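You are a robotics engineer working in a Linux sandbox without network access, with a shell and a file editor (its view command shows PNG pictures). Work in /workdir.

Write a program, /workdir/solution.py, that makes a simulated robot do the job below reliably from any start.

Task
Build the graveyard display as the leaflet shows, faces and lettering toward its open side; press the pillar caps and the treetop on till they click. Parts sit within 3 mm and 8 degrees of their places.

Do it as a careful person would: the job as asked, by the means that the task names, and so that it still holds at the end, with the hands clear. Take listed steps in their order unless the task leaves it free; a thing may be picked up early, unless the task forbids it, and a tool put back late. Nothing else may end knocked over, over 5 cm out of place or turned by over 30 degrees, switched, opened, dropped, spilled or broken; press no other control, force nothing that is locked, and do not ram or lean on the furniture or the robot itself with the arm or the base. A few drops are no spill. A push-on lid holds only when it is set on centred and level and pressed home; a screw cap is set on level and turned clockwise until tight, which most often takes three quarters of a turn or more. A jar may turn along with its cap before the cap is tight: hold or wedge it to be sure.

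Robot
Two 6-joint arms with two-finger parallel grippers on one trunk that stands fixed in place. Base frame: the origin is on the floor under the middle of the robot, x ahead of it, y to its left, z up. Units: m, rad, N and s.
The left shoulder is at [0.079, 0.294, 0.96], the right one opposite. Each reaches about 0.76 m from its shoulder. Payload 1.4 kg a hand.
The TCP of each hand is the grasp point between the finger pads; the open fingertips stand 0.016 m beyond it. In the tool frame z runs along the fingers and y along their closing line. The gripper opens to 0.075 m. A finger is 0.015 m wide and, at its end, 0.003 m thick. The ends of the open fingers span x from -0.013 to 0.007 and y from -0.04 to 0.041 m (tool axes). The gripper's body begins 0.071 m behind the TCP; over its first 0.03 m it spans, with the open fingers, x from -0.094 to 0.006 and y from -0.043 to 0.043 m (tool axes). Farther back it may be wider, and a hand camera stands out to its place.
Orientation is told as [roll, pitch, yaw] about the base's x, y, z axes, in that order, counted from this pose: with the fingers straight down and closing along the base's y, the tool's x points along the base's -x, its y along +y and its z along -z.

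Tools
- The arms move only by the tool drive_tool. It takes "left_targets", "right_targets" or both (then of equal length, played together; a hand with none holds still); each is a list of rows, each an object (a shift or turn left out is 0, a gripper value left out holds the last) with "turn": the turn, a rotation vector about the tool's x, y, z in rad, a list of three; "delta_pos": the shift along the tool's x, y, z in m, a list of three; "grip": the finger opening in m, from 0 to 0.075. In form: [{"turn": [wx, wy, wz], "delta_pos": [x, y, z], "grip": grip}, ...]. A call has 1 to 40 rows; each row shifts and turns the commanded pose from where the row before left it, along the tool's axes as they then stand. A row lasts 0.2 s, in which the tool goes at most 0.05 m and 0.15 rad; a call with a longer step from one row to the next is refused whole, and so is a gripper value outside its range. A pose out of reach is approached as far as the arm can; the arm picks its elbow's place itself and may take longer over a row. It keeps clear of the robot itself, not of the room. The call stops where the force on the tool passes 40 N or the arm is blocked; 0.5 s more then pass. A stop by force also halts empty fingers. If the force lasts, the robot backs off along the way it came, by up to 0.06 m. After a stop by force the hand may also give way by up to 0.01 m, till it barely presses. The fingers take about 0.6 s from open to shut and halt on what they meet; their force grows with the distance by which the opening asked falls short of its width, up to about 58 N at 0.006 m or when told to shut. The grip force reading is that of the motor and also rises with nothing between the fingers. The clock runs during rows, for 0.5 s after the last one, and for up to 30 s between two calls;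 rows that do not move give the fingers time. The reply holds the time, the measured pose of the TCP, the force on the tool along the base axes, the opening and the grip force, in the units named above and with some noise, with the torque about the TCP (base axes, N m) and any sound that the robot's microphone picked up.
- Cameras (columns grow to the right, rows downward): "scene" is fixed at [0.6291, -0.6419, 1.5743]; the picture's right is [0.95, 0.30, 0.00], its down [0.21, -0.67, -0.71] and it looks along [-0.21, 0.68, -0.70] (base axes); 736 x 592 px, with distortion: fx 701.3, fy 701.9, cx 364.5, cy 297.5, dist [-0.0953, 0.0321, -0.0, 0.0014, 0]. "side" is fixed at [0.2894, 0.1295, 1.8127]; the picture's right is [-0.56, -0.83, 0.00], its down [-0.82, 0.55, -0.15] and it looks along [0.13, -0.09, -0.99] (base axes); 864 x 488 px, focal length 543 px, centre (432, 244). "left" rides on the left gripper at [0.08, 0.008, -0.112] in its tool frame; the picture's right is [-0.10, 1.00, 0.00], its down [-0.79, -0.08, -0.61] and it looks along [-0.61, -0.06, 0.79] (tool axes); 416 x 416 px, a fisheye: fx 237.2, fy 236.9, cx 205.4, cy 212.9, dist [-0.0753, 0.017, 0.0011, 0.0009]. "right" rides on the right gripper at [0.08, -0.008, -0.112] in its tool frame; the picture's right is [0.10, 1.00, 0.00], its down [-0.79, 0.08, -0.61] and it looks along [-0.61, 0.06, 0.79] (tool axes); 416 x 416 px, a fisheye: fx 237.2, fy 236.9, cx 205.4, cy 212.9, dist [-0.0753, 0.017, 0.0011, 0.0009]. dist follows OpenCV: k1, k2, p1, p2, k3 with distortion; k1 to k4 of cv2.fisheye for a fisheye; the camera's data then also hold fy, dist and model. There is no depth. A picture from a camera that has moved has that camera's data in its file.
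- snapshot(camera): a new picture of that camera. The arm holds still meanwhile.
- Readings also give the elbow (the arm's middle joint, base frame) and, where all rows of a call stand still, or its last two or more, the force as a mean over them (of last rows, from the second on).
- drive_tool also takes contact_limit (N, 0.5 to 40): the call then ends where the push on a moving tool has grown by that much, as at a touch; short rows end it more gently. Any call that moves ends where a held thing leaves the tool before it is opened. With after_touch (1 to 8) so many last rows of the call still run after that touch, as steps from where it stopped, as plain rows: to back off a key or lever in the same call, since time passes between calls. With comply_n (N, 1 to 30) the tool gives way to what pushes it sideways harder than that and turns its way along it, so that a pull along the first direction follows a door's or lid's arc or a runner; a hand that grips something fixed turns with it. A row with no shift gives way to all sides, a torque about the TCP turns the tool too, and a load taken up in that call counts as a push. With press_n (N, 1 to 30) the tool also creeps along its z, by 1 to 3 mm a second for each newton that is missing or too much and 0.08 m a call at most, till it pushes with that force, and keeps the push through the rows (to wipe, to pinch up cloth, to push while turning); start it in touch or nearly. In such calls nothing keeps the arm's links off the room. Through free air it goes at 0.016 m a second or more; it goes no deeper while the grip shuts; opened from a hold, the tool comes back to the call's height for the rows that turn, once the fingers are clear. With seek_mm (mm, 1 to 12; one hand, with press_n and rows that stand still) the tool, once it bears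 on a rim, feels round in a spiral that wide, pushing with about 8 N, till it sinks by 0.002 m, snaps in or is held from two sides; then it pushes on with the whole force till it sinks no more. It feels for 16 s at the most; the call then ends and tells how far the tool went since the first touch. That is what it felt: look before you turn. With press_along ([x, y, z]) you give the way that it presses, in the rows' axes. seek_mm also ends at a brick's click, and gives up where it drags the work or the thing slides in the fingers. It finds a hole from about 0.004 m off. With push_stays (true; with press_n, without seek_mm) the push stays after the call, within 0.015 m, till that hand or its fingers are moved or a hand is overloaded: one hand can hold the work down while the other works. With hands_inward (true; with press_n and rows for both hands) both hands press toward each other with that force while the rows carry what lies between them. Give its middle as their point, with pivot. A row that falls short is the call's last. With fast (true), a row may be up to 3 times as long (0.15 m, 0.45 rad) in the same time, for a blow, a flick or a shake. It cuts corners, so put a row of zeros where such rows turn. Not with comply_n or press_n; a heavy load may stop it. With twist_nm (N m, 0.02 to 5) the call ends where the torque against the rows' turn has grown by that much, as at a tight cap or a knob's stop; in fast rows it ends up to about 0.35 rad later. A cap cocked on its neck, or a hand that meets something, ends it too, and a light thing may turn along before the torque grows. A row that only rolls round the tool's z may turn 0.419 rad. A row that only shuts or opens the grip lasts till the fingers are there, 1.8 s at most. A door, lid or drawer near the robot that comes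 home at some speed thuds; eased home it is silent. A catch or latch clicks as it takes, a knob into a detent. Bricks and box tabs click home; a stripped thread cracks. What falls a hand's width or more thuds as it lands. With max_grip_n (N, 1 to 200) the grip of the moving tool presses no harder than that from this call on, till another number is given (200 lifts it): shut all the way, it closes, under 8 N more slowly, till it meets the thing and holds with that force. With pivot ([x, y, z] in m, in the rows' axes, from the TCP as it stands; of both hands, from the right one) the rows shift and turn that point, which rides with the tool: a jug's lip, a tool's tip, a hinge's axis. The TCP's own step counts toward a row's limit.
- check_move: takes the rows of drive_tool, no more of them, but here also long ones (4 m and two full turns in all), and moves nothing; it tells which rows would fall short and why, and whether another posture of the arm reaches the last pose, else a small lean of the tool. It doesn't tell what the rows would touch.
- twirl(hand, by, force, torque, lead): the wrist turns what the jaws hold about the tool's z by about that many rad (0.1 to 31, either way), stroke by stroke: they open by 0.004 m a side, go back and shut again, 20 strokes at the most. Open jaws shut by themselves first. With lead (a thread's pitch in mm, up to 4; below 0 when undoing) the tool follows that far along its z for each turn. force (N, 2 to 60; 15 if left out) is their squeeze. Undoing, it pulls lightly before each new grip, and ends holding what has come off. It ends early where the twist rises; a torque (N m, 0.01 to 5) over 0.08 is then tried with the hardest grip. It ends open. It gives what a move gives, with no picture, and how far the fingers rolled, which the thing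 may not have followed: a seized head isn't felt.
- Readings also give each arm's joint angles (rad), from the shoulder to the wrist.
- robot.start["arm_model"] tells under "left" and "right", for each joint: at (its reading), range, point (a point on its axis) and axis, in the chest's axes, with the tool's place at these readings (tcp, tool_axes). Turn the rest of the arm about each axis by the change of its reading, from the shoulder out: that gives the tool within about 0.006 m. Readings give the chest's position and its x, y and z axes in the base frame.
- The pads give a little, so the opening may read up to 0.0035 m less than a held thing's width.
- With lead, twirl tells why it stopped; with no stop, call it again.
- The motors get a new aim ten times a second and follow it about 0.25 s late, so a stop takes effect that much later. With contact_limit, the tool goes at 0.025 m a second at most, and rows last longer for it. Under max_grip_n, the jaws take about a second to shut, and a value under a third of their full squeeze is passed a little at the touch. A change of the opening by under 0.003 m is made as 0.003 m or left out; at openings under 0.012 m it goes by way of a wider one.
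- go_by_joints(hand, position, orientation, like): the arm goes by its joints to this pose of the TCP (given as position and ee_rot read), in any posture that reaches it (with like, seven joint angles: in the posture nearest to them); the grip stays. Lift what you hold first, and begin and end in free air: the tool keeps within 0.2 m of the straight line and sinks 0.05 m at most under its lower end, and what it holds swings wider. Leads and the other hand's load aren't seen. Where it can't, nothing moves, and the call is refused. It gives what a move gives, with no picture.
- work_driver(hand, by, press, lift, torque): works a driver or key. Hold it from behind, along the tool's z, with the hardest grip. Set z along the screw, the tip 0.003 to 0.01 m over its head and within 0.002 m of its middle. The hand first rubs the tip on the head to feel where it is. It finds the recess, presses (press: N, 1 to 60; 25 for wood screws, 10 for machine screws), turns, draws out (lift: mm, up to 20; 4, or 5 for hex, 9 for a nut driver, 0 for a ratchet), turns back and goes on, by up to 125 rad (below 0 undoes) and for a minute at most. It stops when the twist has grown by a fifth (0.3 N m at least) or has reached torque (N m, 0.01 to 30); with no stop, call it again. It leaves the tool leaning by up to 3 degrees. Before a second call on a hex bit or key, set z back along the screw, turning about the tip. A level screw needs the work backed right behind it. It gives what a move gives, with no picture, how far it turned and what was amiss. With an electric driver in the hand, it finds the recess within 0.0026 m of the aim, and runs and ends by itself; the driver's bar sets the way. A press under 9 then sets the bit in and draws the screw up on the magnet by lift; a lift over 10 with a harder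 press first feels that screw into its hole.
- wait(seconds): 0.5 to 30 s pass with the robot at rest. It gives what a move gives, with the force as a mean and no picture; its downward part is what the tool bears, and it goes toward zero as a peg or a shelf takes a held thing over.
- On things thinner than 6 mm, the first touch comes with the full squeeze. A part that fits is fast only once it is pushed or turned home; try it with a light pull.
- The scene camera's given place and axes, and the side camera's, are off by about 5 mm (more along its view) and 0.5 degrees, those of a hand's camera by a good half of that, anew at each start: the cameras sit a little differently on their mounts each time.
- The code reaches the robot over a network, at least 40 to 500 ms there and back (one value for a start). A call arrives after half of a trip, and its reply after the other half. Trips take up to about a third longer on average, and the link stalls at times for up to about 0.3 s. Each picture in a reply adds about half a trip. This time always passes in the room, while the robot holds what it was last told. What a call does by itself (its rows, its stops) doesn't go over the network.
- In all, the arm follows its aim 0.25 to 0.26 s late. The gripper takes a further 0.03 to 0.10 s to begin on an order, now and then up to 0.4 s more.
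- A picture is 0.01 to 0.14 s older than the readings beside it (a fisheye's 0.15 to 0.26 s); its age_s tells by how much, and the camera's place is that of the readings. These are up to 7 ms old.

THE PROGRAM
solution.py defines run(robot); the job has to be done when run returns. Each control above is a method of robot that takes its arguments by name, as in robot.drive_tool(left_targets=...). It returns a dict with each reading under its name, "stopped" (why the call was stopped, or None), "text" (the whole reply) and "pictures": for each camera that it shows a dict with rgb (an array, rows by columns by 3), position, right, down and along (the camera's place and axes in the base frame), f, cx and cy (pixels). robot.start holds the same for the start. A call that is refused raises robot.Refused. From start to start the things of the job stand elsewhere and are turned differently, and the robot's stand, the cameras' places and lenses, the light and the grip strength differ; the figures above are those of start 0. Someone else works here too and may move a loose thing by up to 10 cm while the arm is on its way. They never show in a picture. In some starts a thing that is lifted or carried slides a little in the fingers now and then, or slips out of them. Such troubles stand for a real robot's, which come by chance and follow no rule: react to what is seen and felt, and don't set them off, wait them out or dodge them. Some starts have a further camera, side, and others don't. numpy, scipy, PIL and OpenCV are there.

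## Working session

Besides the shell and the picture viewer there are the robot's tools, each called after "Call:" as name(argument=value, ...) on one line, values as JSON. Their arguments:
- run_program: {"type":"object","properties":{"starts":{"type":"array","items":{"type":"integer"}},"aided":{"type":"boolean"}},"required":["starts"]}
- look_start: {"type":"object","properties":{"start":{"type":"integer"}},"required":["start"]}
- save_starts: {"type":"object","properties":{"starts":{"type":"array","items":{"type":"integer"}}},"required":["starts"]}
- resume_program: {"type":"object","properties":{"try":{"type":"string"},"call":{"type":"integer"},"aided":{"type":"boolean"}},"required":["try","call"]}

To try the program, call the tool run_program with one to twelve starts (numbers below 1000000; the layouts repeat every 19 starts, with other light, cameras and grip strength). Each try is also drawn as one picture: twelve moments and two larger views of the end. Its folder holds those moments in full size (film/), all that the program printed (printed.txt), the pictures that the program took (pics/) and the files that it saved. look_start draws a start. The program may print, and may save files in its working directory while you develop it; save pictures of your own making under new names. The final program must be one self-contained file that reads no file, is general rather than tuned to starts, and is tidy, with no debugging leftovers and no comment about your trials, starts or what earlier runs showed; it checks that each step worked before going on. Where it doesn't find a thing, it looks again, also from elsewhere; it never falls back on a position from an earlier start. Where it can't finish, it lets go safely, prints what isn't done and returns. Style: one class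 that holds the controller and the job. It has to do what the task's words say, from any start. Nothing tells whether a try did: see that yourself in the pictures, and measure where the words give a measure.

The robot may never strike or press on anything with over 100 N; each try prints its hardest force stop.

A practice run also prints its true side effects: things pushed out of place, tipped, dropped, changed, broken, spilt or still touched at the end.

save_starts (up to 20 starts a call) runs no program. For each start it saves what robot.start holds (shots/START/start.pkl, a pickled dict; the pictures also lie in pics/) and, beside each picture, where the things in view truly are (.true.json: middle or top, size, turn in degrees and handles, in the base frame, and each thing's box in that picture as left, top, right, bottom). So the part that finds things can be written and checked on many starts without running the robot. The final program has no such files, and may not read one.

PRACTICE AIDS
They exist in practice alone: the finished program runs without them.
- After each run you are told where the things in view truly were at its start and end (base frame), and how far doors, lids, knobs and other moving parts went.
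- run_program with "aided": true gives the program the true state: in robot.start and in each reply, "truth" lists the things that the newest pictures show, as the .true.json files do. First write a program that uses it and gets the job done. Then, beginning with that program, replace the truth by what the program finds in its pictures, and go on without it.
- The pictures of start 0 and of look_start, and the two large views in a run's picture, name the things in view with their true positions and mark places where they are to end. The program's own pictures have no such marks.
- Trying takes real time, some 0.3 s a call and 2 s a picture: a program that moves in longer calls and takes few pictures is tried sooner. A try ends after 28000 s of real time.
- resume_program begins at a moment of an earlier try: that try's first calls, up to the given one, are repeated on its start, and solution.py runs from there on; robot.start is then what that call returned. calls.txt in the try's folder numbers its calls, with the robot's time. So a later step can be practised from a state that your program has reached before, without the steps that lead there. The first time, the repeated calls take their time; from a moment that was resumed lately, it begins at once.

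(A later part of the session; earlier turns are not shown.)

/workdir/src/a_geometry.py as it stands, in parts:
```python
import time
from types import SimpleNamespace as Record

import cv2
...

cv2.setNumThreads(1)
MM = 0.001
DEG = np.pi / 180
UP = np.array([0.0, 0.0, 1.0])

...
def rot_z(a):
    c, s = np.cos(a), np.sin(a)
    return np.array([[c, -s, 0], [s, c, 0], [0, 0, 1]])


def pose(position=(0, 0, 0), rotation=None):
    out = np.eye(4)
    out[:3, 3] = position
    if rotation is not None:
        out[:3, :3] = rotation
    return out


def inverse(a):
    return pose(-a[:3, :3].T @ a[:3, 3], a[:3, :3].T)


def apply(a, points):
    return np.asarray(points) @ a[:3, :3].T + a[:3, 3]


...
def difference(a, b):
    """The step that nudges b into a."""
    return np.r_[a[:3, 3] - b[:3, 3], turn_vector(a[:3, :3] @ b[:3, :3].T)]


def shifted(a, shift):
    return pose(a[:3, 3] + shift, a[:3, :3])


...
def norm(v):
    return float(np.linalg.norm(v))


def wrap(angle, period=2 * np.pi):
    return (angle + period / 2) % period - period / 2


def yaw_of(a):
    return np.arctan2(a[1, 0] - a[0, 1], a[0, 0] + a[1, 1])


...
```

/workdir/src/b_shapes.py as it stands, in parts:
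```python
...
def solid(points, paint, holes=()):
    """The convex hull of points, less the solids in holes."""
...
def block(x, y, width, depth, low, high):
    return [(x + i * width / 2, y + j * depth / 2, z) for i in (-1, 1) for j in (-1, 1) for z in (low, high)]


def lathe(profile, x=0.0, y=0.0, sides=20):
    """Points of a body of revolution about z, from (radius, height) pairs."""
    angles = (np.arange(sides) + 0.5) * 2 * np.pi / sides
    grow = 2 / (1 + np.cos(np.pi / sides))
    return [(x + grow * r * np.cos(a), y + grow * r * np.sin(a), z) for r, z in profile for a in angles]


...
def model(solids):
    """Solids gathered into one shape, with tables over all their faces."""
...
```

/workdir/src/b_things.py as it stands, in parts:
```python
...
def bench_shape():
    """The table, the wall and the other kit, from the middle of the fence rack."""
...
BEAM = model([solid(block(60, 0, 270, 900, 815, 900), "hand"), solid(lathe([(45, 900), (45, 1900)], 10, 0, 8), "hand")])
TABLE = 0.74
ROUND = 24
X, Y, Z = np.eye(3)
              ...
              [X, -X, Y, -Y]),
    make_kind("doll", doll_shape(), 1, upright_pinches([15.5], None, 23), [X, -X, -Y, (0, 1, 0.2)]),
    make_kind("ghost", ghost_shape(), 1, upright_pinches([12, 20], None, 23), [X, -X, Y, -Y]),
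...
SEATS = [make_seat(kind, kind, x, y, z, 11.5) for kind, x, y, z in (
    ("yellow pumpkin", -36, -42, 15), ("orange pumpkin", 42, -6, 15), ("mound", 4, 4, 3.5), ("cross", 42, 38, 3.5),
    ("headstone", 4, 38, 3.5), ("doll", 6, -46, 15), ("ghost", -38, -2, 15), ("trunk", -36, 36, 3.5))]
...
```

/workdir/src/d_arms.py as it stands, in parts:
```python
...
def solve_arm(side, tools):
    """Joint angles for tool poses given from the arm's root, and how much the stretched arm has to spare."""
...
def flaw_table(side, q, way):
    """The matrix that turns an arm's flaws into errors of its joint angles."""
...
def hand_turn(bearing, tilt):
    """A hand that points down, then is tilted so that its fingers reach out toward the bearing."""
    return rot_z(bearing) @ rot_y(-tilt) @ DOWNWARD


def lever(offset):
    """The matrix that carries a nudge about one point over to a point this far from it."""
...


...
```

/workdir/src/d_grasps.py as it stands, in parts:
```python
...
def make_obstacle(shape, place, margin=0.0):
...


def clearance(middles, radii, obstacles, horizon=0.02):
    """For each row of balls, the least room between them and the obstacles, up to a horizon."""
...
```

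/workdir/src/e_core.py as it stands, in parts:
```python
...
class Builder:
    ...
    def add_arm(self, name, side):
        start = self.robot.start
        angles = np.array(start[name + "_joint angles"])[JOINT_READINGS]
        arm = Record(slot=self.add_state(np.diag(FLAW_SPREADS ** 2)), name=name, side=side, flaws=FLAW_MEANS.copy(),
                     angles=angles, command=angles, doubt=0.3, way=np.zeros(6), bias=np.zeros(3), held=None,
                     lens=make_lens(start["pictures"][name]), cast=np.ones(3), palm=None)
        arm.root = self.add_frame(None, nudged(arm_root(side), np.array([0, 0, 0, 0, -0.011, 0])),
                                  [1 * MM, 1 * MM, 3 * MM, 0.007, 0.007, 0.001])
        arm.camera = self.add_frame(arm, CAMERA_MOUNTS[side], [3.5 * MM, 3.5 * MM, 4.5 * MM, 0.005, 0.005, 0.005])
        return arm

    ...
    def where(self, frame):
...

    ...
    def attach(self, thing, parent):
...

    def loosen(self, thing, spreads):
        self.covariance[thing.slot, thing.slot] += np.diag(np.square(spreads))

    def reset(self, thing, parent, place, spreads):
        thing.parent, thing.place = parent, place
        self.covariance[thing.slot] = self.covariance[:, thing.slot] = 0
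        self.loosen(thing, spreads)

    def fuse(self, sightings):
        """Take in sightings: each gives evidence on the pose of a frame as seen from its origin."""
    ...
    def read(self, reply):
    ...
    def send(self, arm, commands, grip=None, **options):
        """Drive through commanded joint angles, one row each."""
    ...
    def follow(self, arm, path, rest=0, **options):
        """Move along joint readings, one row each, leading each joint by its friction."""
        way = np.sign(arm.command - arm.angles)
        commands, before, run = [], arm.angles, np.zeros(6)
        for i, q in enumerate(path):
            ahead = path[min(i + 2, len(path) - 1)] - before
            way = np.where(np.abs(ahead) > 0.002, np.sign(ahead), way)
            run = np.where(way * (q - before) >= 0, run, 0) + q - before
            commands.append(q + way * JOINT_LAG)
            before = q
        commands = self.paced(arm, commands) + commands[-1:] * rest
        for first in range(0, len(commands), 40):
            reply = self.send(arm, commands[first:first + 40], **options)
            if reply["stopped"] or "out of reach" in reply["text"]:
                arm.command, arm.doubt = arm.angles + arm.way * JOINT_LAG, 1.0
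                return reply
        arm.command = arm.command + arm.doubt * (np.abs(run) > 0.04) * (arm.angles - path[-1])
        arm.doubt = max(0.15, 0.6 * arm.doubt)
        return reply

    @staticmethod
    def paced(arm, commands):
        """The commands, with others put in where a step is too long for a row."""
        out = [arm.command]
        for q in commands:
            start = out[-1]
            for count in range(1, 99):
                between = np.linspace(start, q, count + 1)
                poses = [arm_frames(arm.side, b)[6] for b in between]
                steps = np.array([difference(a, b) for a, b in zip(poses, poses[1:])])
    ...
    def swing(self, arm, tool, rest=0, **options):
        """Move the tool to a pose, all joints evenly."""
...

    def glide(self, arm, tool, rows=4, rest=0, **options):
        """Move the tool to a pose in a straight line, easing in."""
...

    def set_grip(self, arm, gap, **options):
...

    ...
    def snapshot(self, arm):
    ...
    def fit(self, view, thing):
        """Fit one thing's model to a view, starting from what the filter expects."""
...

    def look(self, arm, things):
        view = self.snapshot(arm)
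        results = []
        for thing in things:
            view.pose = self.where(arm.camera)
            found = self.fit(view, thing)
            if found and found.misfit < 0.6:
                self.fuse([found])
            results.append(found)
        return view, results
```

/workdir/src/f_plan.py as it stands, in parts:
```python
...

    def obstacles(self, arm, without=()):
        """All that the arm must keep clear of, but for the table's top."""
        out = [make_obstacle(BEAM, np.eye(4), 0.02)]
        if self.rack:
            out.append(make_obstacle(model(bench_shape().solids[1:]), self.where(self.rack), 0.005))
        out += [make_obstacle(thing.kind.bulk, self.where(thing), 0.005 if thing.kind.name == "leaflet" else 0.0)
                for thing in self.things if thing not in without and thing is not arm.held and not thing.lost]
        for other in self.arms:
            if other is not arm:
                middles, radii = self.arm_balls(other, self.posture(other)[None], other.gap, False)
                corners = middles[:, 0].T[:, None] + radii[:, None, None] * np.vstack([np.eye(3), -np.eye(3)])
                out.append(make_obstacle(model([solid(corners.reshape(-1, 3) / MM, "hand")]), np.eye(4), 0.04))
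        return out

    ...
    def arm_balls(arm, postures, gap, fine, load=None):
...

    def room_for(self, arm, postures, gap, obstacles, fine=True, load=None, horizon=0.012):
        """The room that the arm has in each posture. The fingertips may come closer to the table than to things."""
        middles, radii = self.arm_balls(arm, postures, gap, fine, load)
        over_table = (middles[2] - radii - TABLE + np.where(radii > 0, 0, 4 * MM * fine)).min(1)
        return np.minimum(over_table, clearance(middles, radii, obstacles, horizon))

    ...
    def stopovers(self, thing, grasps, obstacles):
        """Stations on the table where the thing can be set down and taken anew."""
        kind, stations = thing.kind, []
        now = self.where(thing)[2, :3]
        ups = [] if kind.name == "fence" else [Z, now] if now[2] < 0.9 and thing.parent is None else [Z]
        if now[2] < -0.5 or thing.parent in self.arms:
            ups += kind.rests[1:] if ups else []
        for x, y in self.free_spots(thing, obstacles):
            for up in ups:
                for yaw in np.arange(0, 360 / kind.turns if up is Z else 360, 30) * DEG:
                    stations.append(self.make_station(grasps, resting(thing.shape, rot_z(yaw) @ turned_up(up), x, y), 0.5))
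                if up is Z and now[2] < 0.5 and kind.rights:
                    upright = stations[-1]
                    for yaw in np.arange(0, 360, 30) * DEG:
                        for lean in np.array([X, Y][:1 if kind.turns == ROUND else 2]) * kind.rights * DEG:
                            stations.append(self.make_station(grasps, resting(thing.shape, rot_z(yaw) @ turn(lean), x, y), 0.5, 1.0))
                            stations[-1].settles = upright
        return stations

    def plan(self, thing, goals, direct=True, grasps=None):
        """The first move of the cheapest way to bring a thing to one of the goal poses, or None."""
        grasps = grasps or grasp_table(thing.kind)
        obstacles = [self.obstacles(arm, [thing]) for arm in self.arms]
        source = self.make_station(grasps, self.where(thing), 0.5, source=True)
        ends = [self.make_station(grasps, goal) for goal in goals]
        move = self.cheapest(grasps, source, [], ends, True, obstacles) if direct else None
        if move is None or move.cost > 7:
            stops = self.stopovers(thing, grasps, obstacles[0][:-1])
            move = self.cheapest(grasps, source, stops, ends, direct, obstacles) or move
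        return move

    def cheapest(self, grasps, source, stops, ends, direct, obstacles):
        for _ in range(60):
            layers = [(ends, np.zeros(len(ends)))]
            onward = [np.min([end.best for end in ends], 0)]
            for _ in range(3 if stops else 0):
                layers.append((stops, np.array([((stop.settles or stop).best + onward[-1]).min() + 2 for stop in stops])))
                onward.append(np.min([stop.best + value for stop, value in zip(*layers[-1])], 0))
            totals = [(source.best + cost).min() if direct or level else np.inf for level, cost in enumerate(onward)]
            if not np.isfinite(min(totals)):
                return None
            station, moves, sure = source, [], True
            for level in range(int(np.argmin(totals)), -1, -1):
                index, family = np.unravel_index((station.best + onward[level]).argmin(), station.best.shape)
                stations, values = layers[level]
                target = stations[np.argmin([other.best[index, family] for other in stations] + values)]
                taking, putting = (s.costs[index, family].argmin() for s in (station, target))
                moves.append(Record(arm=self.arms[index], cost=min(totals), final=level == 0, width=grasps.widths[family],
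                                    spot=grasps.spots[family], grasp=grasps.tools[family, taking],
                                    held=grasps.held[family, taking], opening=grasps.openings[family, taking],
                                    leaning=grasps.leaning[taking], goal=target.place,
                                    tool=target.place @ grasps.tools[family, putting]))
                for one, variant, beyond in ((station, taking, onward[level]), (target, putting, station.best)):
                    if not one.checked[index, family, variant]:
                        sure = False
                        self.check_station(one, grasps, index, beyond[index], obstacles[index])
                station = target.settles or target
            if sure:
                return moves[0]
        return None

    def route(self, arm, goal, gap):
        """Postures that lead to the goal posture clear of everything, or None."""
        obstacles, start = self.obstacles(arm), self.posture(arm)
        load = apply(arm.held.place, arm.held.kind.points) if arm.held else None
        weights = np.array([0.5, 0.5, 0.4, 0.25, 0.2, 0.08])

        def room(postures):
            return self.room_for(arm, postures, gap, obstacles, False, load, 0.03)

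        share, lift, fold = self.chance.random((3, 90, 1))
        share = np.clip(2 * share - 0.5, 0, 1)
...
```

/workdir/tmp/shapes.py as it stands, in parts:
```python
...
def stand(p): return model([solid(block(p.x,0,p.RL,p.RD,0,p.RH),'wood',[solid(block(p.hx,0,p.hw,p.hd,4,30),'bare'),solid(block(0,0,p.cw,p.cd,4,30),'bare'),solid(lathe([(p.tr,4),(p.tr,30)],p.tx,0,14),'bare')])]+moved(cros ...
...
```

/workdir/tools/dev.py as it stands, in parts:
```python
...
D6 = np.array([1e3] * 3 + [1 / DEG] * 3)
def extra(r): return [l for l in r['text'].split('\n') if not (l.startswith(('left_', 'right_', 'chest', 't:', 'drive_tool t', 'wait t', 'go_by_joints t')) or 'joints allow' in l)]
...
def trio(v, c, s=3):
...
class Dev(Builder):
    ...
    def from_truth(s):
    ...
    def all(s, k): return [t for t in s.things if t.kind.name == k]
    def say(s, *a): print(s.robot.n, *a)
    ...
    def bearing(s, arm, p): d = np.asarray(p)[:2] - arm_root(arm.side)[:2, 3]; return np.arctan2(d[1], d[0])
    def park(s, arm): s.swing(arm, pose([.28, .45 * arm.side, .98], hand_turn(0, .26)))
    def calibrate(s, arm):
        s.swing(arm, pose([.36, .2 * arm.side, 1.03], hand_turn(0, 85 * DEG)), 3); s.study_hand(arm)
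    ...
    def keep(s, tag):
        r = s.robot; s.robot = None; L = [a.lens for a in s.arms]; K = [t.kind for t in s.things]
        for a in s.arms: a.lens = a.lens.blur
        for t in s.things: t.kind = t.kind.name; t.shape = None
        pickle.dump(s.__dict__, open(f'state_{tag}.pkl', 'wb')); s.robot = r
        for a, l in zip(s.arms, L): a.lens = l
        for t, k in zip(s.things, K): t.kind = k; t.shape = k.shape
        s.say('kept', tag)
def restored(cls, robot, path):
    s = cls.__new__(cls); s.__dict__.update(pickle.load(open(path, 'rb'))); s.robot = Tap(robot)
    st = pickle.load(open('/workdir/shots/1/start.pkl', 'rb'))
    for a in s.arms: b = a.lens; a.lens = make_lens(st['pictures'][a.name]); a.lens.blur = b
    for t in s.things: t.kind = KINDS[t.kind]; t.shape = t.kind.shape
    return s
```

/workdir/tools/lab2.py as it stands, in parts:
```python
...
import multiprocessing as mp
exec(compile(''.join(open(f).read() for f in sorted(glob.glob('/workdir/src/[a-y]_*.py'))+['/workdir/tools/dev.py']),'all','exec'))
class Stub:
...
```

```bash
cd /workdir; python - <<'EOF'
s=open('src/f_plan.py').read()
a=s.index('    def obstacles'); b=s.index('    @staticmethod\n    def posture')
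s=s[:a]+'''    def obstacles(self, without=()):
        """All that an arm must keep clear of, but for the table's top and the other arm."""
        out = [make_obstacle(BEAM, np.eye(4), 0.02)]
        if self.rack:
            out.append(make_obstacle(FURNITURE, self.where(self.rack), 0.005))
        return out + [make_obstacle(thing.kind.bulk, self.where(thing), 0.005 if thing.kind.name == "leaflet" else 0.0)
                      for thing in self.things if thing not in without and not thing.lost]

    def other(self, arm):
        return self.arms[arm is self.arms[0]]

    def arm_obstacle(self, arm):
        middles, radii = self.arm_balls(arm, self.posture(arm)[None], arm.gap, False)
        corners = middles[:, 0].T[:, None] + radii[:, None, None] * np.vstack([np.eye(3), -np.eye(3)])
        return make_obstacle(model([solid(corners.reshape(-1, 3) / MM, "hand")]), np.eye(4), 0.03)

'''+s[b:]
s=s.replace("obstacles = [self.obstacles(arm, [thing]) for arm in self.arms]","obstacles = self.obstacles([thing])")
s=s.replace("self.stopovers(thing, grasps, obstacles[0][:-1])","self.stopovers(thing, grasps, obstacles)")
s=s.replace("beyond[index], obstacles[index])","beyond[index], obstacles)")
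s=s.replace("obstacles, start = self.obstacles(arm), self.posture(arm)","obstacles, start = self.obstacles([arm.held]) + [self.arm_obstacle(self.other(arm))], self.posture(arm)")
s=s.replace('''        return np.minimum(over_table, clearance(middles, radii, obstacles, horizon))''','''        from_root = (np.hypot(*(middles[:2, :, 13:] - arm.root.place[:2, 3, None, None])) - radii[13:] - 0.085).min(1)
        return np.min([over_table, from_root, clearance(middles, radii, obstacles, horizon)], 0)''')
s=s.replace("thing.parent in self.arms:","thing is self.arms[0].held or thing is self.arms[1].held:")
open('src/f_plan.py','w').write(s)
s=open('src/b_things.py').read()
s=s.replace("TABLE = 0.74\n","FURNITURE = model(bench_shape().solids[1:])\nTABLE = 0.74\n")
s=s.replace('''[X, -X, -Y, (0, 1, 0.2)]),''','''[X, -X, -Y, (0, 1, 0.2)],
              bulk=model([solid(lathe([(11.5, 0), (11.5, 20), (10, 38), (5, 45)], sides=16), "dress"),
                          solid(block(0, -10, 21, 16, 0, 7), "white")])),''')
open('src/b_things.py','w').write(s)
s=open('src/a_geometry.py').read()
s=s.replace("from types import SimpleNamespace as Record\n","")
s=s.replace("cv2.setNumThreads(1)\n",'''cv2.setNumThreads(1)
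Record = type("Record", (SimpleNamespace,), {"__eq__": object.__eq__, "__ne__": object.__ne__, "__hash__": object.__hash__})
''').replace("import time\n","import time\nfrom types import SimpleNamespace\n")
open('src/a_geometry.py','w').write(s)
s=open('src/e_core.py').read()
s=s.replace('''    def loosen(self, thing, spreads):
        self.covariance[thing.slot, thing.slot] += np.diag(np.square(spreads))

    def reset(self, thing, parent, place, spreads):
        thing.parent, thing.place = parent, place
        self.covariance[thing.slot] = self.covariance[:, thing.slot] = 0
        self.loosen(thing, spreads)
''','''    def loosen(self, thing, spreads, about=None):
        """Allow that a thing has moved by so much (mm and degrees), turning about a point in its parent's frame."""
        back = lever(np.zeros(3) if about is None else thing.place[:3, 3] - about)
        self.covariance[thing.slot, thing.slot] += back @ np.diag(np.square(np.multiply(spreads, UNITS))) @ back.T

    def reset(self, thing, parent, place, spreads, about=None):
        thing.parent, thing.place, thing.lost = parent, place, False
        self.covariance[thing.slot] = self.covariance[:, thing.slot] = 0
        self.loosen(thing, spreads, about)
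''')
a=s.index('    def look(')
s=s[:a]+'''    def look(self, arm, things):
        view = self.snapshot(arm)
        results = []
        for thing in things:
            view.pose = self.where(arm.camera)
            found = self.fit(view, thing)
            if found and found.misfit < 0.6:
                self.fuse([found])
            results.append(found)
        return view, results

    def track(self, view, thing, slack, about=None):
        """Update a thing's pose from a view, allowing for a move by the slack if need be. Tells whether it is there."""
        view.pose = self.where(view.arm.camera)
        found = self.fit(view, thing)
        if found and (found.misfit > 0.4 or found.surprise > 4.5):
            self.loosen(thing, slack, about)
            found = self.fit(view, thing)
        self.note("track", view, thing, found)
        if found and found.misfit < 0.6:
            self.fuse([found])
            return True
        return False

    def note(self, *what):
        pass

'''
open('src/e_core.py','w').write(s)
s=open('src/a_geometry.py').read()
s=s.replace("UP = np.array","UNITS = np.array([MM, MM, MM, DEG, DEG, DEG])\nUP = np.array")
open('src/a_geometry.py','w').write(s)
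EOF
cat > src/g_handle.py <<'EOF'
    # ------------------------------------------------------------ handling

    def travel(self, arm, tool, gap=None, rest=0):
        """Bring the tool to a pose by a clear route, setting the fingers on the way."""
        goal = solve_arm(arm.side, inverse(arm.root.place) @ tool)[0]
        postures = self.route(arm, goal, arm.gap if gap is None else gap)
        if postures is None:
            raise RuntimeError("no clear route")
        path, before = [], arm.angles
        for posture in postures[1:]:
            q = posture - arm.flaws[6:12]
            q = posture - flaw_table(arm.side, q, np.sign(q - before)) @ arm.flaws
            rows = int(np.max(np.abs(q - before) / [0.05, 0.06, 0.07, 0.1, 0.1, 0.1])) + 2
            path += [before + (q - before) * (0.5 - 0.5 * np.cos(np.pi * k / rows)) for k in range(1, rows + 1)]
            before = q
        arm.parked = False
        self.follow(arm, path, rest, **({} if gap is None else {"grip": gap}))
        if norm(self.where(arm)[:3, 3] - tool[:3, 3]) > 0.012:
            raise RuntimeError("the arm did not get through")

    def park(self, arm):
        if not arm.parked:
            self.travel(arm, pose((0.28, 0.45 * arm.side, 0.98), hand_turn(0, 15 * DEG)))
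            arm.parked = True

    def take(self, thing, move):
        """Pinch a thing as the move says and lift it."""
        arm = move.arm
        self.park(self.other(arm))
        expected = self.where(thing)
        self.travel(arm, expected @ move.grasp @ pose(-Z * STAND_OFF), move.opening, 3)
        self.loosen(thing, (0.5, 0.5, 0, 0, 0, 1))
        if not self.track(self.snapshot(arm), thing, (6, 6, 0.3, 0.5, 0.5, 10)):
            thing.lost = True
            raise RuntimeError(f"the {thing.kind.name} is not where it was")
        tool = self.where(thing) @ move.grasp
        for _ in range(3):
            self.glide(arm, tool @ pose(-Z * 0.55 * STAND_OFF), 2)
            self.glide(arm, tool, 5, 1)
            if norm(self.where(arm)[:3, 3] - tool[:3, 3]) < 2 * MM:
                break
        self.note("landed", difference(self.where(arm), tool))
        self.set_grip(arm, 0)
        self.note("grip", arm, move)
        if not -4.5 * MM < arm.gap - move.width < (12 if move.leaning else 4) * MM:
            self.release(arm, move.opening)
            raise RuntimeError(f"the fingers did not get the {thing.kind.name}")
        middle = apply(inverse(self.where(arm)) @ self.where(thing) @ move.held, move.spot) * [1, 0, 1]
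        self.reset(thing, arm, shifted(inverse(move.held), middle - move.spot), (0.6, 0.4, 0.5, 1, 1.5, 1.5), middle)
        arm.held, arm.pinch = thing, middle
        self.glide(arm, shifted(self.where(arm), Z * STAND_OFF), 4)

    def release(self, arm, gap):
        """Let go and draw the hand back along its fingers."""
        if arm.held:
            self.attach(arm.held, None)
            arm.held = None
        self.set_grip(arm, gap)
        self.glide(arm, self.where(arm) @ pose(-Z * STAND_OFF), 4, 3)

    def track_held(self, view):
        arm = view.arm
        self.loosen(arm.held, (0.15, 0.03, 0.15, 0.1, 0.3, 0.1), arm.pinch)
        return self.track(view, arm.held, (3, 0.3, 4, 1, 8, 2), arm.pinch)

    def put_down(self, thing, move):
        """Set the held thing on the table."""
        arm = move.arm
        goal = move.tool @ inverse(move.held)
        self.travel(arm, shifted(goal, Z * 0.03) @ inverse(thing.place), rest=3)
        self.track_held(self.snapshot(arm))
        self.glide(arm, shifted(goal, -Z * 0.5 * MM) @ inverse(thing.place), 5, 1)
        self.release(arm, move.opening)
        self.loosen(thing, (1.5, 1.5, 1, 3, 3, 4))
        thing.lost = not self.track(self.snapshot(arm), thing, (6, 6, 1, 5, 5, 10))

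    def seat_pose(self, seat):
        """Where a seat truly is, given how the parts that carry it stand."""
        plinth = self.where(self.plinth)
        place = plinth @ seat.place
        tops = [apply(self.where(self.seated[name]), (0, 0, 0.06)) for name in seat.on]
        if tops:
            place[:2, 3] = np.mean(tops, 0)[:2]
        if len(tops) == 2:
            place[:3, :3] = rot_z(np.arctan2(*(tops[1] - tops[0])[1::-1]))
        return place

    def sight_seat(self, arm, seat):
        view = self.snapshot(arm)
        self.loosen(self.plinth, (0.15, 0.15, 0, 0, 0, 0.1))
        if not self.track(view, self.plinth, (5, 5, 0, 0, 0, 3)):
            self.plinth.lost = True
            raise RuntimeError("the plinth is not where it was")
        for name in seat.on:
            self.loosen(self.seated[name], (0.1, 0.1, 0, 0.15, 0.15, 0.3))
            self.track(view, self.seated[name], (0.3, 0.3, 0.3, 2, 2, 2))
        self.track_held(view)

    def insert(self, thing, seat, move):
        """Lower the held thing into its seat. Where it meets the rim, lift it and try again."""
        arm = move.arm
        spin = pose(rotation=move.goal[:3, :3].T @ (move.tool @ inverse(move.held))[:3, :3])
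        spin = pose(rotation=rot_z(wrap(yaw_of(move.goal) - yaw_of(self.seat_pose(seat))))) @ spin

        def tool(height, aside=np.zeros(3)):
            return shifted(self.seat_pose(seat) @ spin, aside + Z * height) @ inverse(thing.place)

        def offset():
            return self.where(thing)[:3, 3] - self.seat_pose(seat)[:3, 3]

        above = seat.depth + (18 if seat.kind.name == "fence" else 13) * MM
        self.travel(arm, tool(above + 0.02))
        aside = np.zeros(3)
        for attempt in range(24):
            self.glide(arm, tool(above), 3, 3 if attempt % 4 == 0 else 0)
            if attempt % 4 == 0:
                self.sight_seat(arm, seat)
                if attempt == 0 and norm(offset()[:2]) > 2 * MM:
                    self.glide(arm, tool(above), 3)
            self.glide(arm, tool(max(seat.depth - 7 * MM, 0), aside), 6, 1)
            self.note("try", offset(), aside, seat, arm)
            if offset()[2] < seat.depth - 3.2 * MM:
                break
            aside = np.r_[0.4 * (aside - offset())[:2] + self.chance.normal(size=2) * min(0.05 * attempt, 0.7) * MM, 0]
        else:
            self.glide(arm, tool(above + 0.02), 3)
            raise RuntimeError(f"the {seat.name} does not go in")
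        self.glide(arm, shifted(self.where(arm), -Z * (offset()[2] + 2 * MM)), 3 + int(offset()[2] / 0.008), 1)
        self.note("down", offset(), aside, seat, arm)

    def place(self, thing, seat, move):
        arm = move.arm
        self.insert(thing, seat, move)
        self.release(arm, move.width + OPENING)
        self.attach(thing, self.plinth)
        self.loosen(thing, (0.7, 0.7, 1.5, 2, 2, 2))
        view = self.snapshot(arm)
        self.track(view, self.plinth, (5, 5, 0, 0, 0, 3))
        self.track(view, thing, (3, 3, 5, 6, 6, 6))
        self.note("placed", thing, seat)
        self.seated[seat.name] = thing

    def seat_goals(self, seat):
        yaws = np.arange(0, 360, 15) * DEG if seat.kind.name == "treetop" else [0]
        return [self.seat_pose(seat) @ pose(rotation=rot_z(yaw)) for yaw in yaws]

    def fill(self, seat):
        """Make the next move toward filling a seat."""
        loose = [thing for thing in self.things if thing.kind is seat.kind and thing not in self.seated.values()]
        for thing in sorted(loose, key=lambda thing: self.where(thing)[0, 3]):
            move = self.plan(thing, self.seat_goals(seat))
            self.note("plan", thing, seat, move)
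            if move:
                self.take(thing, move)
                if move.final:
                    self.place(thing, seat, move)
                else:
                    self.put_down(thing, move)
                return
        raise RuntimeError(f"no way to bring the {seat.name} to its place")

EOF
python - <<'EOF'
s=open('/workdir/src/e_core.py').read()
s=s.replace("palm=None)","parked=False, pinch=None)")
s=s.replace('''        for first in range(0, len(commands), 40):
            reply = self.send(arm, commands[first:first + 40], **options)
''','''        for first in range(0, len(commands), 40):
            reply = self.send(arm, commands[first:first + 40], **options)
            self.note("reply", reply)
''')
open('/workdir/src/e_core.py','w').write(s)
s=open('/workdir/tools/dev.py').read()
s=s.replace("    def park(s, arm): s.swing(arm, pose([.28, .45 * arm.side, .98], hand_turn(0, .26)))\n","""    def park0(s, arm): s.swing(arm, pose([.28, .45 * arm.side, .98], hand_turn(0, .26))); arm.parked = True
    pics = True
    def note(s, what, *a):
        if what == 'track':
            v, t, f = a
            s.say(' ', t.kind.name, f'q{f.misfit:.2f} s{f.surprise:.1f}' if f else 'none', *([t.place[:3, 3] * 1e3] if t is v.arm.held else []))
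            if f and s.pics: b = f.copy.box; cv2.imwrite(f'{s.robot.n:03d}_{t.kind.name.split()[0]}.png', trio(v, f.copy, min(4, 420 / max(b[2] - b[0], b[3] - b[1]))))
        elif what == 'reply':
            e = extra(a[0])
            if e or a[0]['stopped']: s.say('  !', a[0]['stopped'], e)
        elif what == 'landed': s.say('  landed', a[0] * D6)
        elif what == 'grip': s.say(f'  grip {a[0].gap*1e3:.1f} of {a[1].width*1e3:.1f}, {a[0].squeeze} N')
        elif what in ('try', 'down'): s.say(' ', what, a[0] * 1e3 - [0, 0, a[2].depth * 1e3 * (what == 'try')], 'aside', a[1][:2] * 1e3, 'F', a[3].force)
        elif what == 'placed':
            d = difference(a[0].place, a[1].place) * D6; d[5] = wrap(d[5], 360 / a[0].kind.turns); s.say('  PLACED', a[1].name, d)
        elif what == 'plan':
            t, seat, m = a
            s.say(f'PLAN t{s.robot.t:.0f} cpu{time.process_time():.0f}', seat.name, s.where(t)[:2, 3], *([m.arm.name, f'cost {m.cost:.1f} final {m.final} tilts {np.arccos(-(s.where(t) @ m.grasp)[2,2])/DEG:.0f} {np.arccos(-m.tool[2,2])/DEG:.0f} w{m.width*1e3:.0f} z{apply(m.held,m.spot)[2]*1e3:.0f} lean {m.leaning}'] if m else ['NONE']))
        else: s.say(' ', what, *a)
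""")
s=s.replace("        for t in s.things: t.kind = t.kind.name; t.shape = None\n        pickle.dump(s.__dict__, open(f'state_{tag}.pkl', 'wb'))","        for t in s.things: t.kind = t.kind.name; t.shape = None\n        P = pickle.Pickler(open(f'state_{tag}.pkl', 'wb')); P.persistent_id = lambda o: 'R' if o is Record else None; P.dump(s.__dict__); del P")
s=s.replace("s.__dict__.update(pickle.load(open(path, 'rb')))","U = pickle.Unpickler(open(path, 'rb')); U.persistent_load = lambda k: Record; s.__dict__.update(U.load())")
s=s.replace("def restored(cls","def plain(r): return SimpleNamespace(**r.__dict__)\ndef restored(cls")
open('/workdir/tools/dev.py','w').write(s)
EOF
cat > tmp/t30.py <<'EOF'
exec(open('/workdir/tools/lab2.py').read())
import json
def setup(st):
    r=Stub(st); T={}
    for f in sorted(glob.glob(f'shots/{st}/pics/*.true.json')):
        for t in json.load(open(f))['things']: T[t['name'],tuple(t['centre'])]=t
    r.start['truth']=list(T.values()); s=Dev(r); s.from_truth(); return s
if __name__=='__main__':
  for st in map(int,sys.argv[1:]):
    s=setup(st); print('start',st,s.plinth.place[:2,3])
    for seat in SEATS:
        L=sorted([t for t in s.all(seat.kind.name) if t not in s.seated.values()],key=lambda t:t.place[0,3])
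        if not L: continue
        t=L[0]; t0=time.process_time(); m=s.plan(t,s.seat_goals(seat)); s.note('plan',t,seat,m); t1=time.process_time()
        if m:
            a=m.arm; a.angles=solve_arm(a.side,inverse(a.root.place)@pose((0.28, 0.45 * a.side, 0.98), hand_turn(0, 15 * DEG)))[0]
            p=s.route(a,solve_arm(a.side,inverse(a.root.place)@s.where(t)@m.grasp@pose(-Z*STAND_OFF))[0],m.opening)
            print('     ',round(t1-t0,2),'route',None if p is None else len(p),round(time.process_time()-t1,2))
        s.reset(t,s.plinth,seat.place,[0]*6); s.seated[seat.name]=t
EOF
python tmp/t30.py 1
```

```text
start 1 [0.46 0.02]
0 PLAN t0 cpu1 yellow pumpkin [ 0.64 -0.27] NONE
0 PLAN t0 cpu1 orange pumpkin [ 0.35 -0.2 ] right cost 0.9 final True tilts 0 0 w30 z11 lean False
      0.41 route 2 0.02
0 PLAN t0 cpu2 mound [ 0.28 -0.07] left cost 5.4 final False tilts 0 0 w24 z18 lean False
      0.65 route 2 0.02
0 PLAN t0 cpu2 cross [ 0.5  -0.19] right cost 0.8 final True tilts 20 20 w28 z42 lean False
      0.15 route 3 0.07
0 PLAN t0 cpu2 headstone [ 0.57 -0.13] right cost 1.3 final True tilts 30 30 w10 z42 lean False
      0.09 route 3 0.09
0 PLAN t0 cpu3 doll [ 0.3  -0.21] right cost 0.6 final True tilts 0 0 w23 z16 lean False
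      0.4 route 3 0.14
0 PLAN t0 cpu3 ghost [ 0.39 -0.1 ] left cost 0.8 final True tilts 10 10 w23 z20 lean False
      0.68 route 3 0.1
0 PLAN t0 cpu4 trunk [ 0.5  -0.24] right cost 1.0 final True tilts 30 30 w14 z54 lean False
      0.14 route 3 0.08
0 PLAN t0 cpu4 back left pillar [0.28 0.26] left cost 0.8 final True tilts 10 10 w18 z37 lean False
      0.13 route 2 0.02
0 PLAN t0 cpu4 back right pillar [0.28 0.19] right cost 1.4 final True tilts 30 30 w18 z49 lean False
      0.22 route 2 0.02
0 PLAN t0 cpu4 front left pillar [0.34 0.22] left cost 0.4 final True tilts 0 0 w18 z37 lean False
      0.12 route 2 0.11
0 PLAN t0 cpu5 front right pillar [0.56 0.24] left cost 0.8 final True tilts 20 20 w18 z49 lean False
      0.12 route 2 0.02
0 PLAN t0 cpu5 back fence [0.46 0.2 ] left cost 1.3 final True tilts 30 30 w4 z38 lean False
      0.18 route 2 0.02
0 PLAN t0 cpu5 left fence [0.5 0.2] left cost 0.6 final True tilts 10 10 w4 z38 lean False
      0.12 route 2 0.02
0 PLAN t0 cpu5 right fence [0.54 0.2 ] left cost 1.0 final True tilts 20 20 w4 z38 lean False
      0.13 route 2 0.02
```

```bash
cd /workdir && wc -l src/*.py tools/*.py && cat tools/mk.sh
```

```text
    93 src/a_geometry.py
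    97 src/b_shapes.py
   205 src/b_things.py
   295 src/c_vision.py
    98 src/d_arms.py
   120 src/d_grasps.py
   294 src/e_core.py
   192 src/f_plan.py
   161 src/g_handle.py
   162 tools/base.py
    91 tools/dev.py
    34 tools/lab.py
    14 tools/lab2.py
    74 tools/refine.py
    17 tools/tile.py
  1947 total
#!/bin/bash
cd /workdir; (echo "import os; os.environ['OPENBLAS_NUM_THREADS']='1'"; cat src/[a-y]_*.py tools/dev.py $1) > /workdir/solution.py; python -m pyflakes solution.py 2>/dev/null | grep -i undefined; python -c "import ast;ast.parse(open('/workdir/solution.py').read())"
```

```bash
cd /workdir && cat src/a_geometry.py src/b_shapes.py
```

```text
import time
from types import SimpleNamespace

import cv2
import numpy as np
from scipy.linalg import block_diag
from scipy.sparse.csgraph import shortest_path
from scipy.spatial import ConvexHull
from scipy.spatial.transform import Rotation

cv2.setNumThreads(1)
Record = type("Record", (SimpleNamespace,), {"__eq__": object.__eq__, "__ne__": object.__ne__, "__hash__": object.__hash__})
MM = 0.001
DEG = np.pi / 180
UNITS = np.array([MM, MM, MM, DEG, DEG, DEG])
UP = np.array([0.0, 0.0, 1.0])


# ---------------------------------------------------------------- rigid motions

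def turn(vector):
    return cv2.Rodrigues(np.asarray(vector, float))[0]


def turn_vector(matrix):
    return Rotation.from_matrix(matrix).as_rotvec()


def rot_x(a):
    c, s = np.cos(a), np.sin(a)
    return np.array([[1, 0, 0], [0, c, -s], [0, s, c]])


def rot_y(a):
    c, s = np.cos(a), np.sin(a)
    return np.array([[c, 0, s], [0, 1, 0], [-s, 0, c]])


def rot_z(a):
    c, s = np.cos(a), np.sin(a)
    return np.array([[c, -s, 0], [s, c, 0], [0, 0, 1]])


def pose(position=(0, 0, 0), rotation=None):
    out = np.eye(4)
    out[:3, 3] = position
    if rotation is not None:
        out[:3, :3] = rotation
    return out


def inverse(a):
    return pose(-a[:3, :3].T @ a[:3, 3], a[:3, :3].T)


def apply(a, points):
    return np.asarray(points) @ a[:3, :3].T + a[:3, 3]


def nudged(a, step):
    """The pose shifted by step[:3] and turned about its own origin by step[3:], in outer axes."""
    return pose(a[:3, 3] + step[:3], turn(step[3:]) @ a[:3, :3])


def difference(a, b):
    """The step that nudges b into a."""
    return np.r_[a[:3, 3] - b[:3, 3], turn_vector(a[:3, :3] @ b[:3, :3].T)]


def shifted(a, shift):
    return pose(a[:3, 3] + shift, a[:3, :3])


def skew(v):
    return np.array([[0, -v[2], v[1]], [v[2], 0, -v[0]], [-v[1], v[0], 0]])


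def norm(v):
    return float(np.linalg.norm(v))


def wrap(angle, period=2 * np.pi):
    return (angle + period / 2) % period - period / 2


def yaw_of(a):
    return np.arctan2(a[1, 0] - a[0, 1], a[0, 0] + a[1, 1])


def lean_of(a):
    return np.arccos(np.clip(a[2, 2], -1, 1))


# ---------------------------------------------------------------- models (sizes in mm)

PAINTS = {
    "table": (150, 178, 196), "grass": (88, 112, 62), "bare": (140, 110, 78), "peg": (190, 160, 120),
    "label": (215, 210, 185), "text": (160, 155, 135), "stone": (135, 135, 138), "groove": (70, 70, 72), "ink": (45, 45, 48), "writing": (100, 100, 103),
    "iron": (32, 32, 32), "bark": (72, 58, 50), "soil": (48, 42, 36), "moss": (45, 62, 32),
    "orange": (225, 115, 40), "yellow": (205, 190, 50), "stalk": (70, 68, 40), "white": (210, 210, 210),
    "hair": (160, 48, 45), "dress": (62, 42, 98), "wood": (200, 165, 115), "hand": (52, 52, 54),
    "paper": (215, 215, 208), "easel": (140, 138, 132), "other": (120, 120, 100),
}
PAINT_COLOURS = np.array(list(PAINTS.values()), float)


def solid(points, paint, holes=()):
    """The convex hull of points, less the solids in holes."""
    points = np.asarray(points, float) * MM
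    hull = ConvexHull(points)
    planes = hull.equations[np.sort(np.unique(np.round(hull.equations, 5), axis=0, return_index=True)[1])]
    corners = points[hull.vertices]
    outline = corners
    if np.ptp(points, axis=0).max() > 40 * MM and len(corners) <= 16:
        outline = np.concatenate([(corners[:, None] * k + corners * (1 - k)).reshape(-1, 3) for k in (0.25, 0.5)])
    return Record(normals=planes[:, :3], offsets=-planes[:, 3], corners=corners, outline=outline,
                  triangles=points[hull.simplices], paint=list(PAINTS).index(paint), holes=holes)


def moved(solids, place):
    out = []
    for part in solids:
        normals = part.normals @ place[:3, :3].T
        out.append(Record(normals=normals, offsets=part.offsets + normals @ place[:3, 3],
                          corners=apply(place, part.corners), outline=apply(place, part.outline),
                          triangles=apply(place, part.triangles), paint=part.paint,
                          holes=moved(part.holes, place)))
    return out


def block(x, y, width, depth, low, high):
    return [(x + i * width / 2, y + j * depth / 2, z) for i in (-1, 1) for j in (-1, 1) for z in (low, high)]


def lathe(profile, x=0.0, y=0.0, sides=20):
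    """Points of a body of revolution about z, from (radius, height) pairs."""
    angles = (np.arange(sides) + 0.5) * 2 * np.pi / sides
    grow = 2 / (1 + np.cos(np.pi / sides))
    return [(x + grow * r * np.cos(a), y + grow * r * np.sin(a), z) for r, z in profile for a in angles]


def egg(centre, radii, sides=12):
    rings = (np.arange(sides // 2) + 0.5) * 2 * np.pi / sides
    return np.array(lathe(zip(np.sin(rings), np.cos(rings)), sides=sides)) * np.multiply(radii, 1.02) + centre


def limb(start, end, start_radius, end_radius, sides=8):
    axis = np.subtract(end, start)
    onto = Rotation.align_vectors([axis], [UP])[0].as_matrix()
    profile = [(0.6 * start_radius, -0.6 * start_radius), (start_radius, 0), (end_radius, norm(axis)),
               (0.6 * end_radius, norm(axis) + 0.6 * end_radius)]
    return np.array(lathe(profile, sides=sides)) @ onto.T + start


def model(solids):
    """Solids gathered into one shape, with tables over all their faces."""
    normals, paints = [], []
    for part in solids:
        for piece, sign in [(part, 1)] + [(hole, -1) for hole in part.holes]:
            piece.first = len(paints)
            normals.append(sign * piece.normals)
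            paints += [piece.paint] * len(piece.normals)
    corners = np.concatenate([part.corners for part in solids])
    low, high = corners.min(0), corners.max(0)
    steps = np.linspace(0, 1, 5 if norm(high - low) > 0.1 else 2)
    frame = low + (high - low) * np.stack(np.meshgrid(steps, steps, steps), -1).reshape(-1, 3)
    return Record(solids=solids, normals=np.concatenate(normals), paints=np.array(paints), low=low, high=high,
                  frame=frame, corners=corners, radius=norm(high - low) / 2, middle=(low + high) / 2)


def thinned(points, spacing):
    return points[np.unique(np.round(points / spacing), axis=0, return_index=True)[1]]


def skin(shape, spacing):
    """Points all over the outside of a shape."""
    points = [shape.corners]
    for triangle in np.concatenate([part.triangles for part in shape.solids]):
        count = int(np.ptp(triangle, axis=0).max() / (0.7 * spacing)) + 1
        if count > 1:
            i, j = np.triu_indices(count + 1)
            points.append(np.stack([i, j - i, count - j], 1) @ triangle / count)
    return thinned(np.concatenate(points), spacing)


def depth_outside(solids, points):
    """How far each point lies outside the nearest of the solids (a little less near their edges)."""
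    return np.min([(part.normals @ points.T - part.offsets[:, None]).max(0) for part in solids], 0)
```

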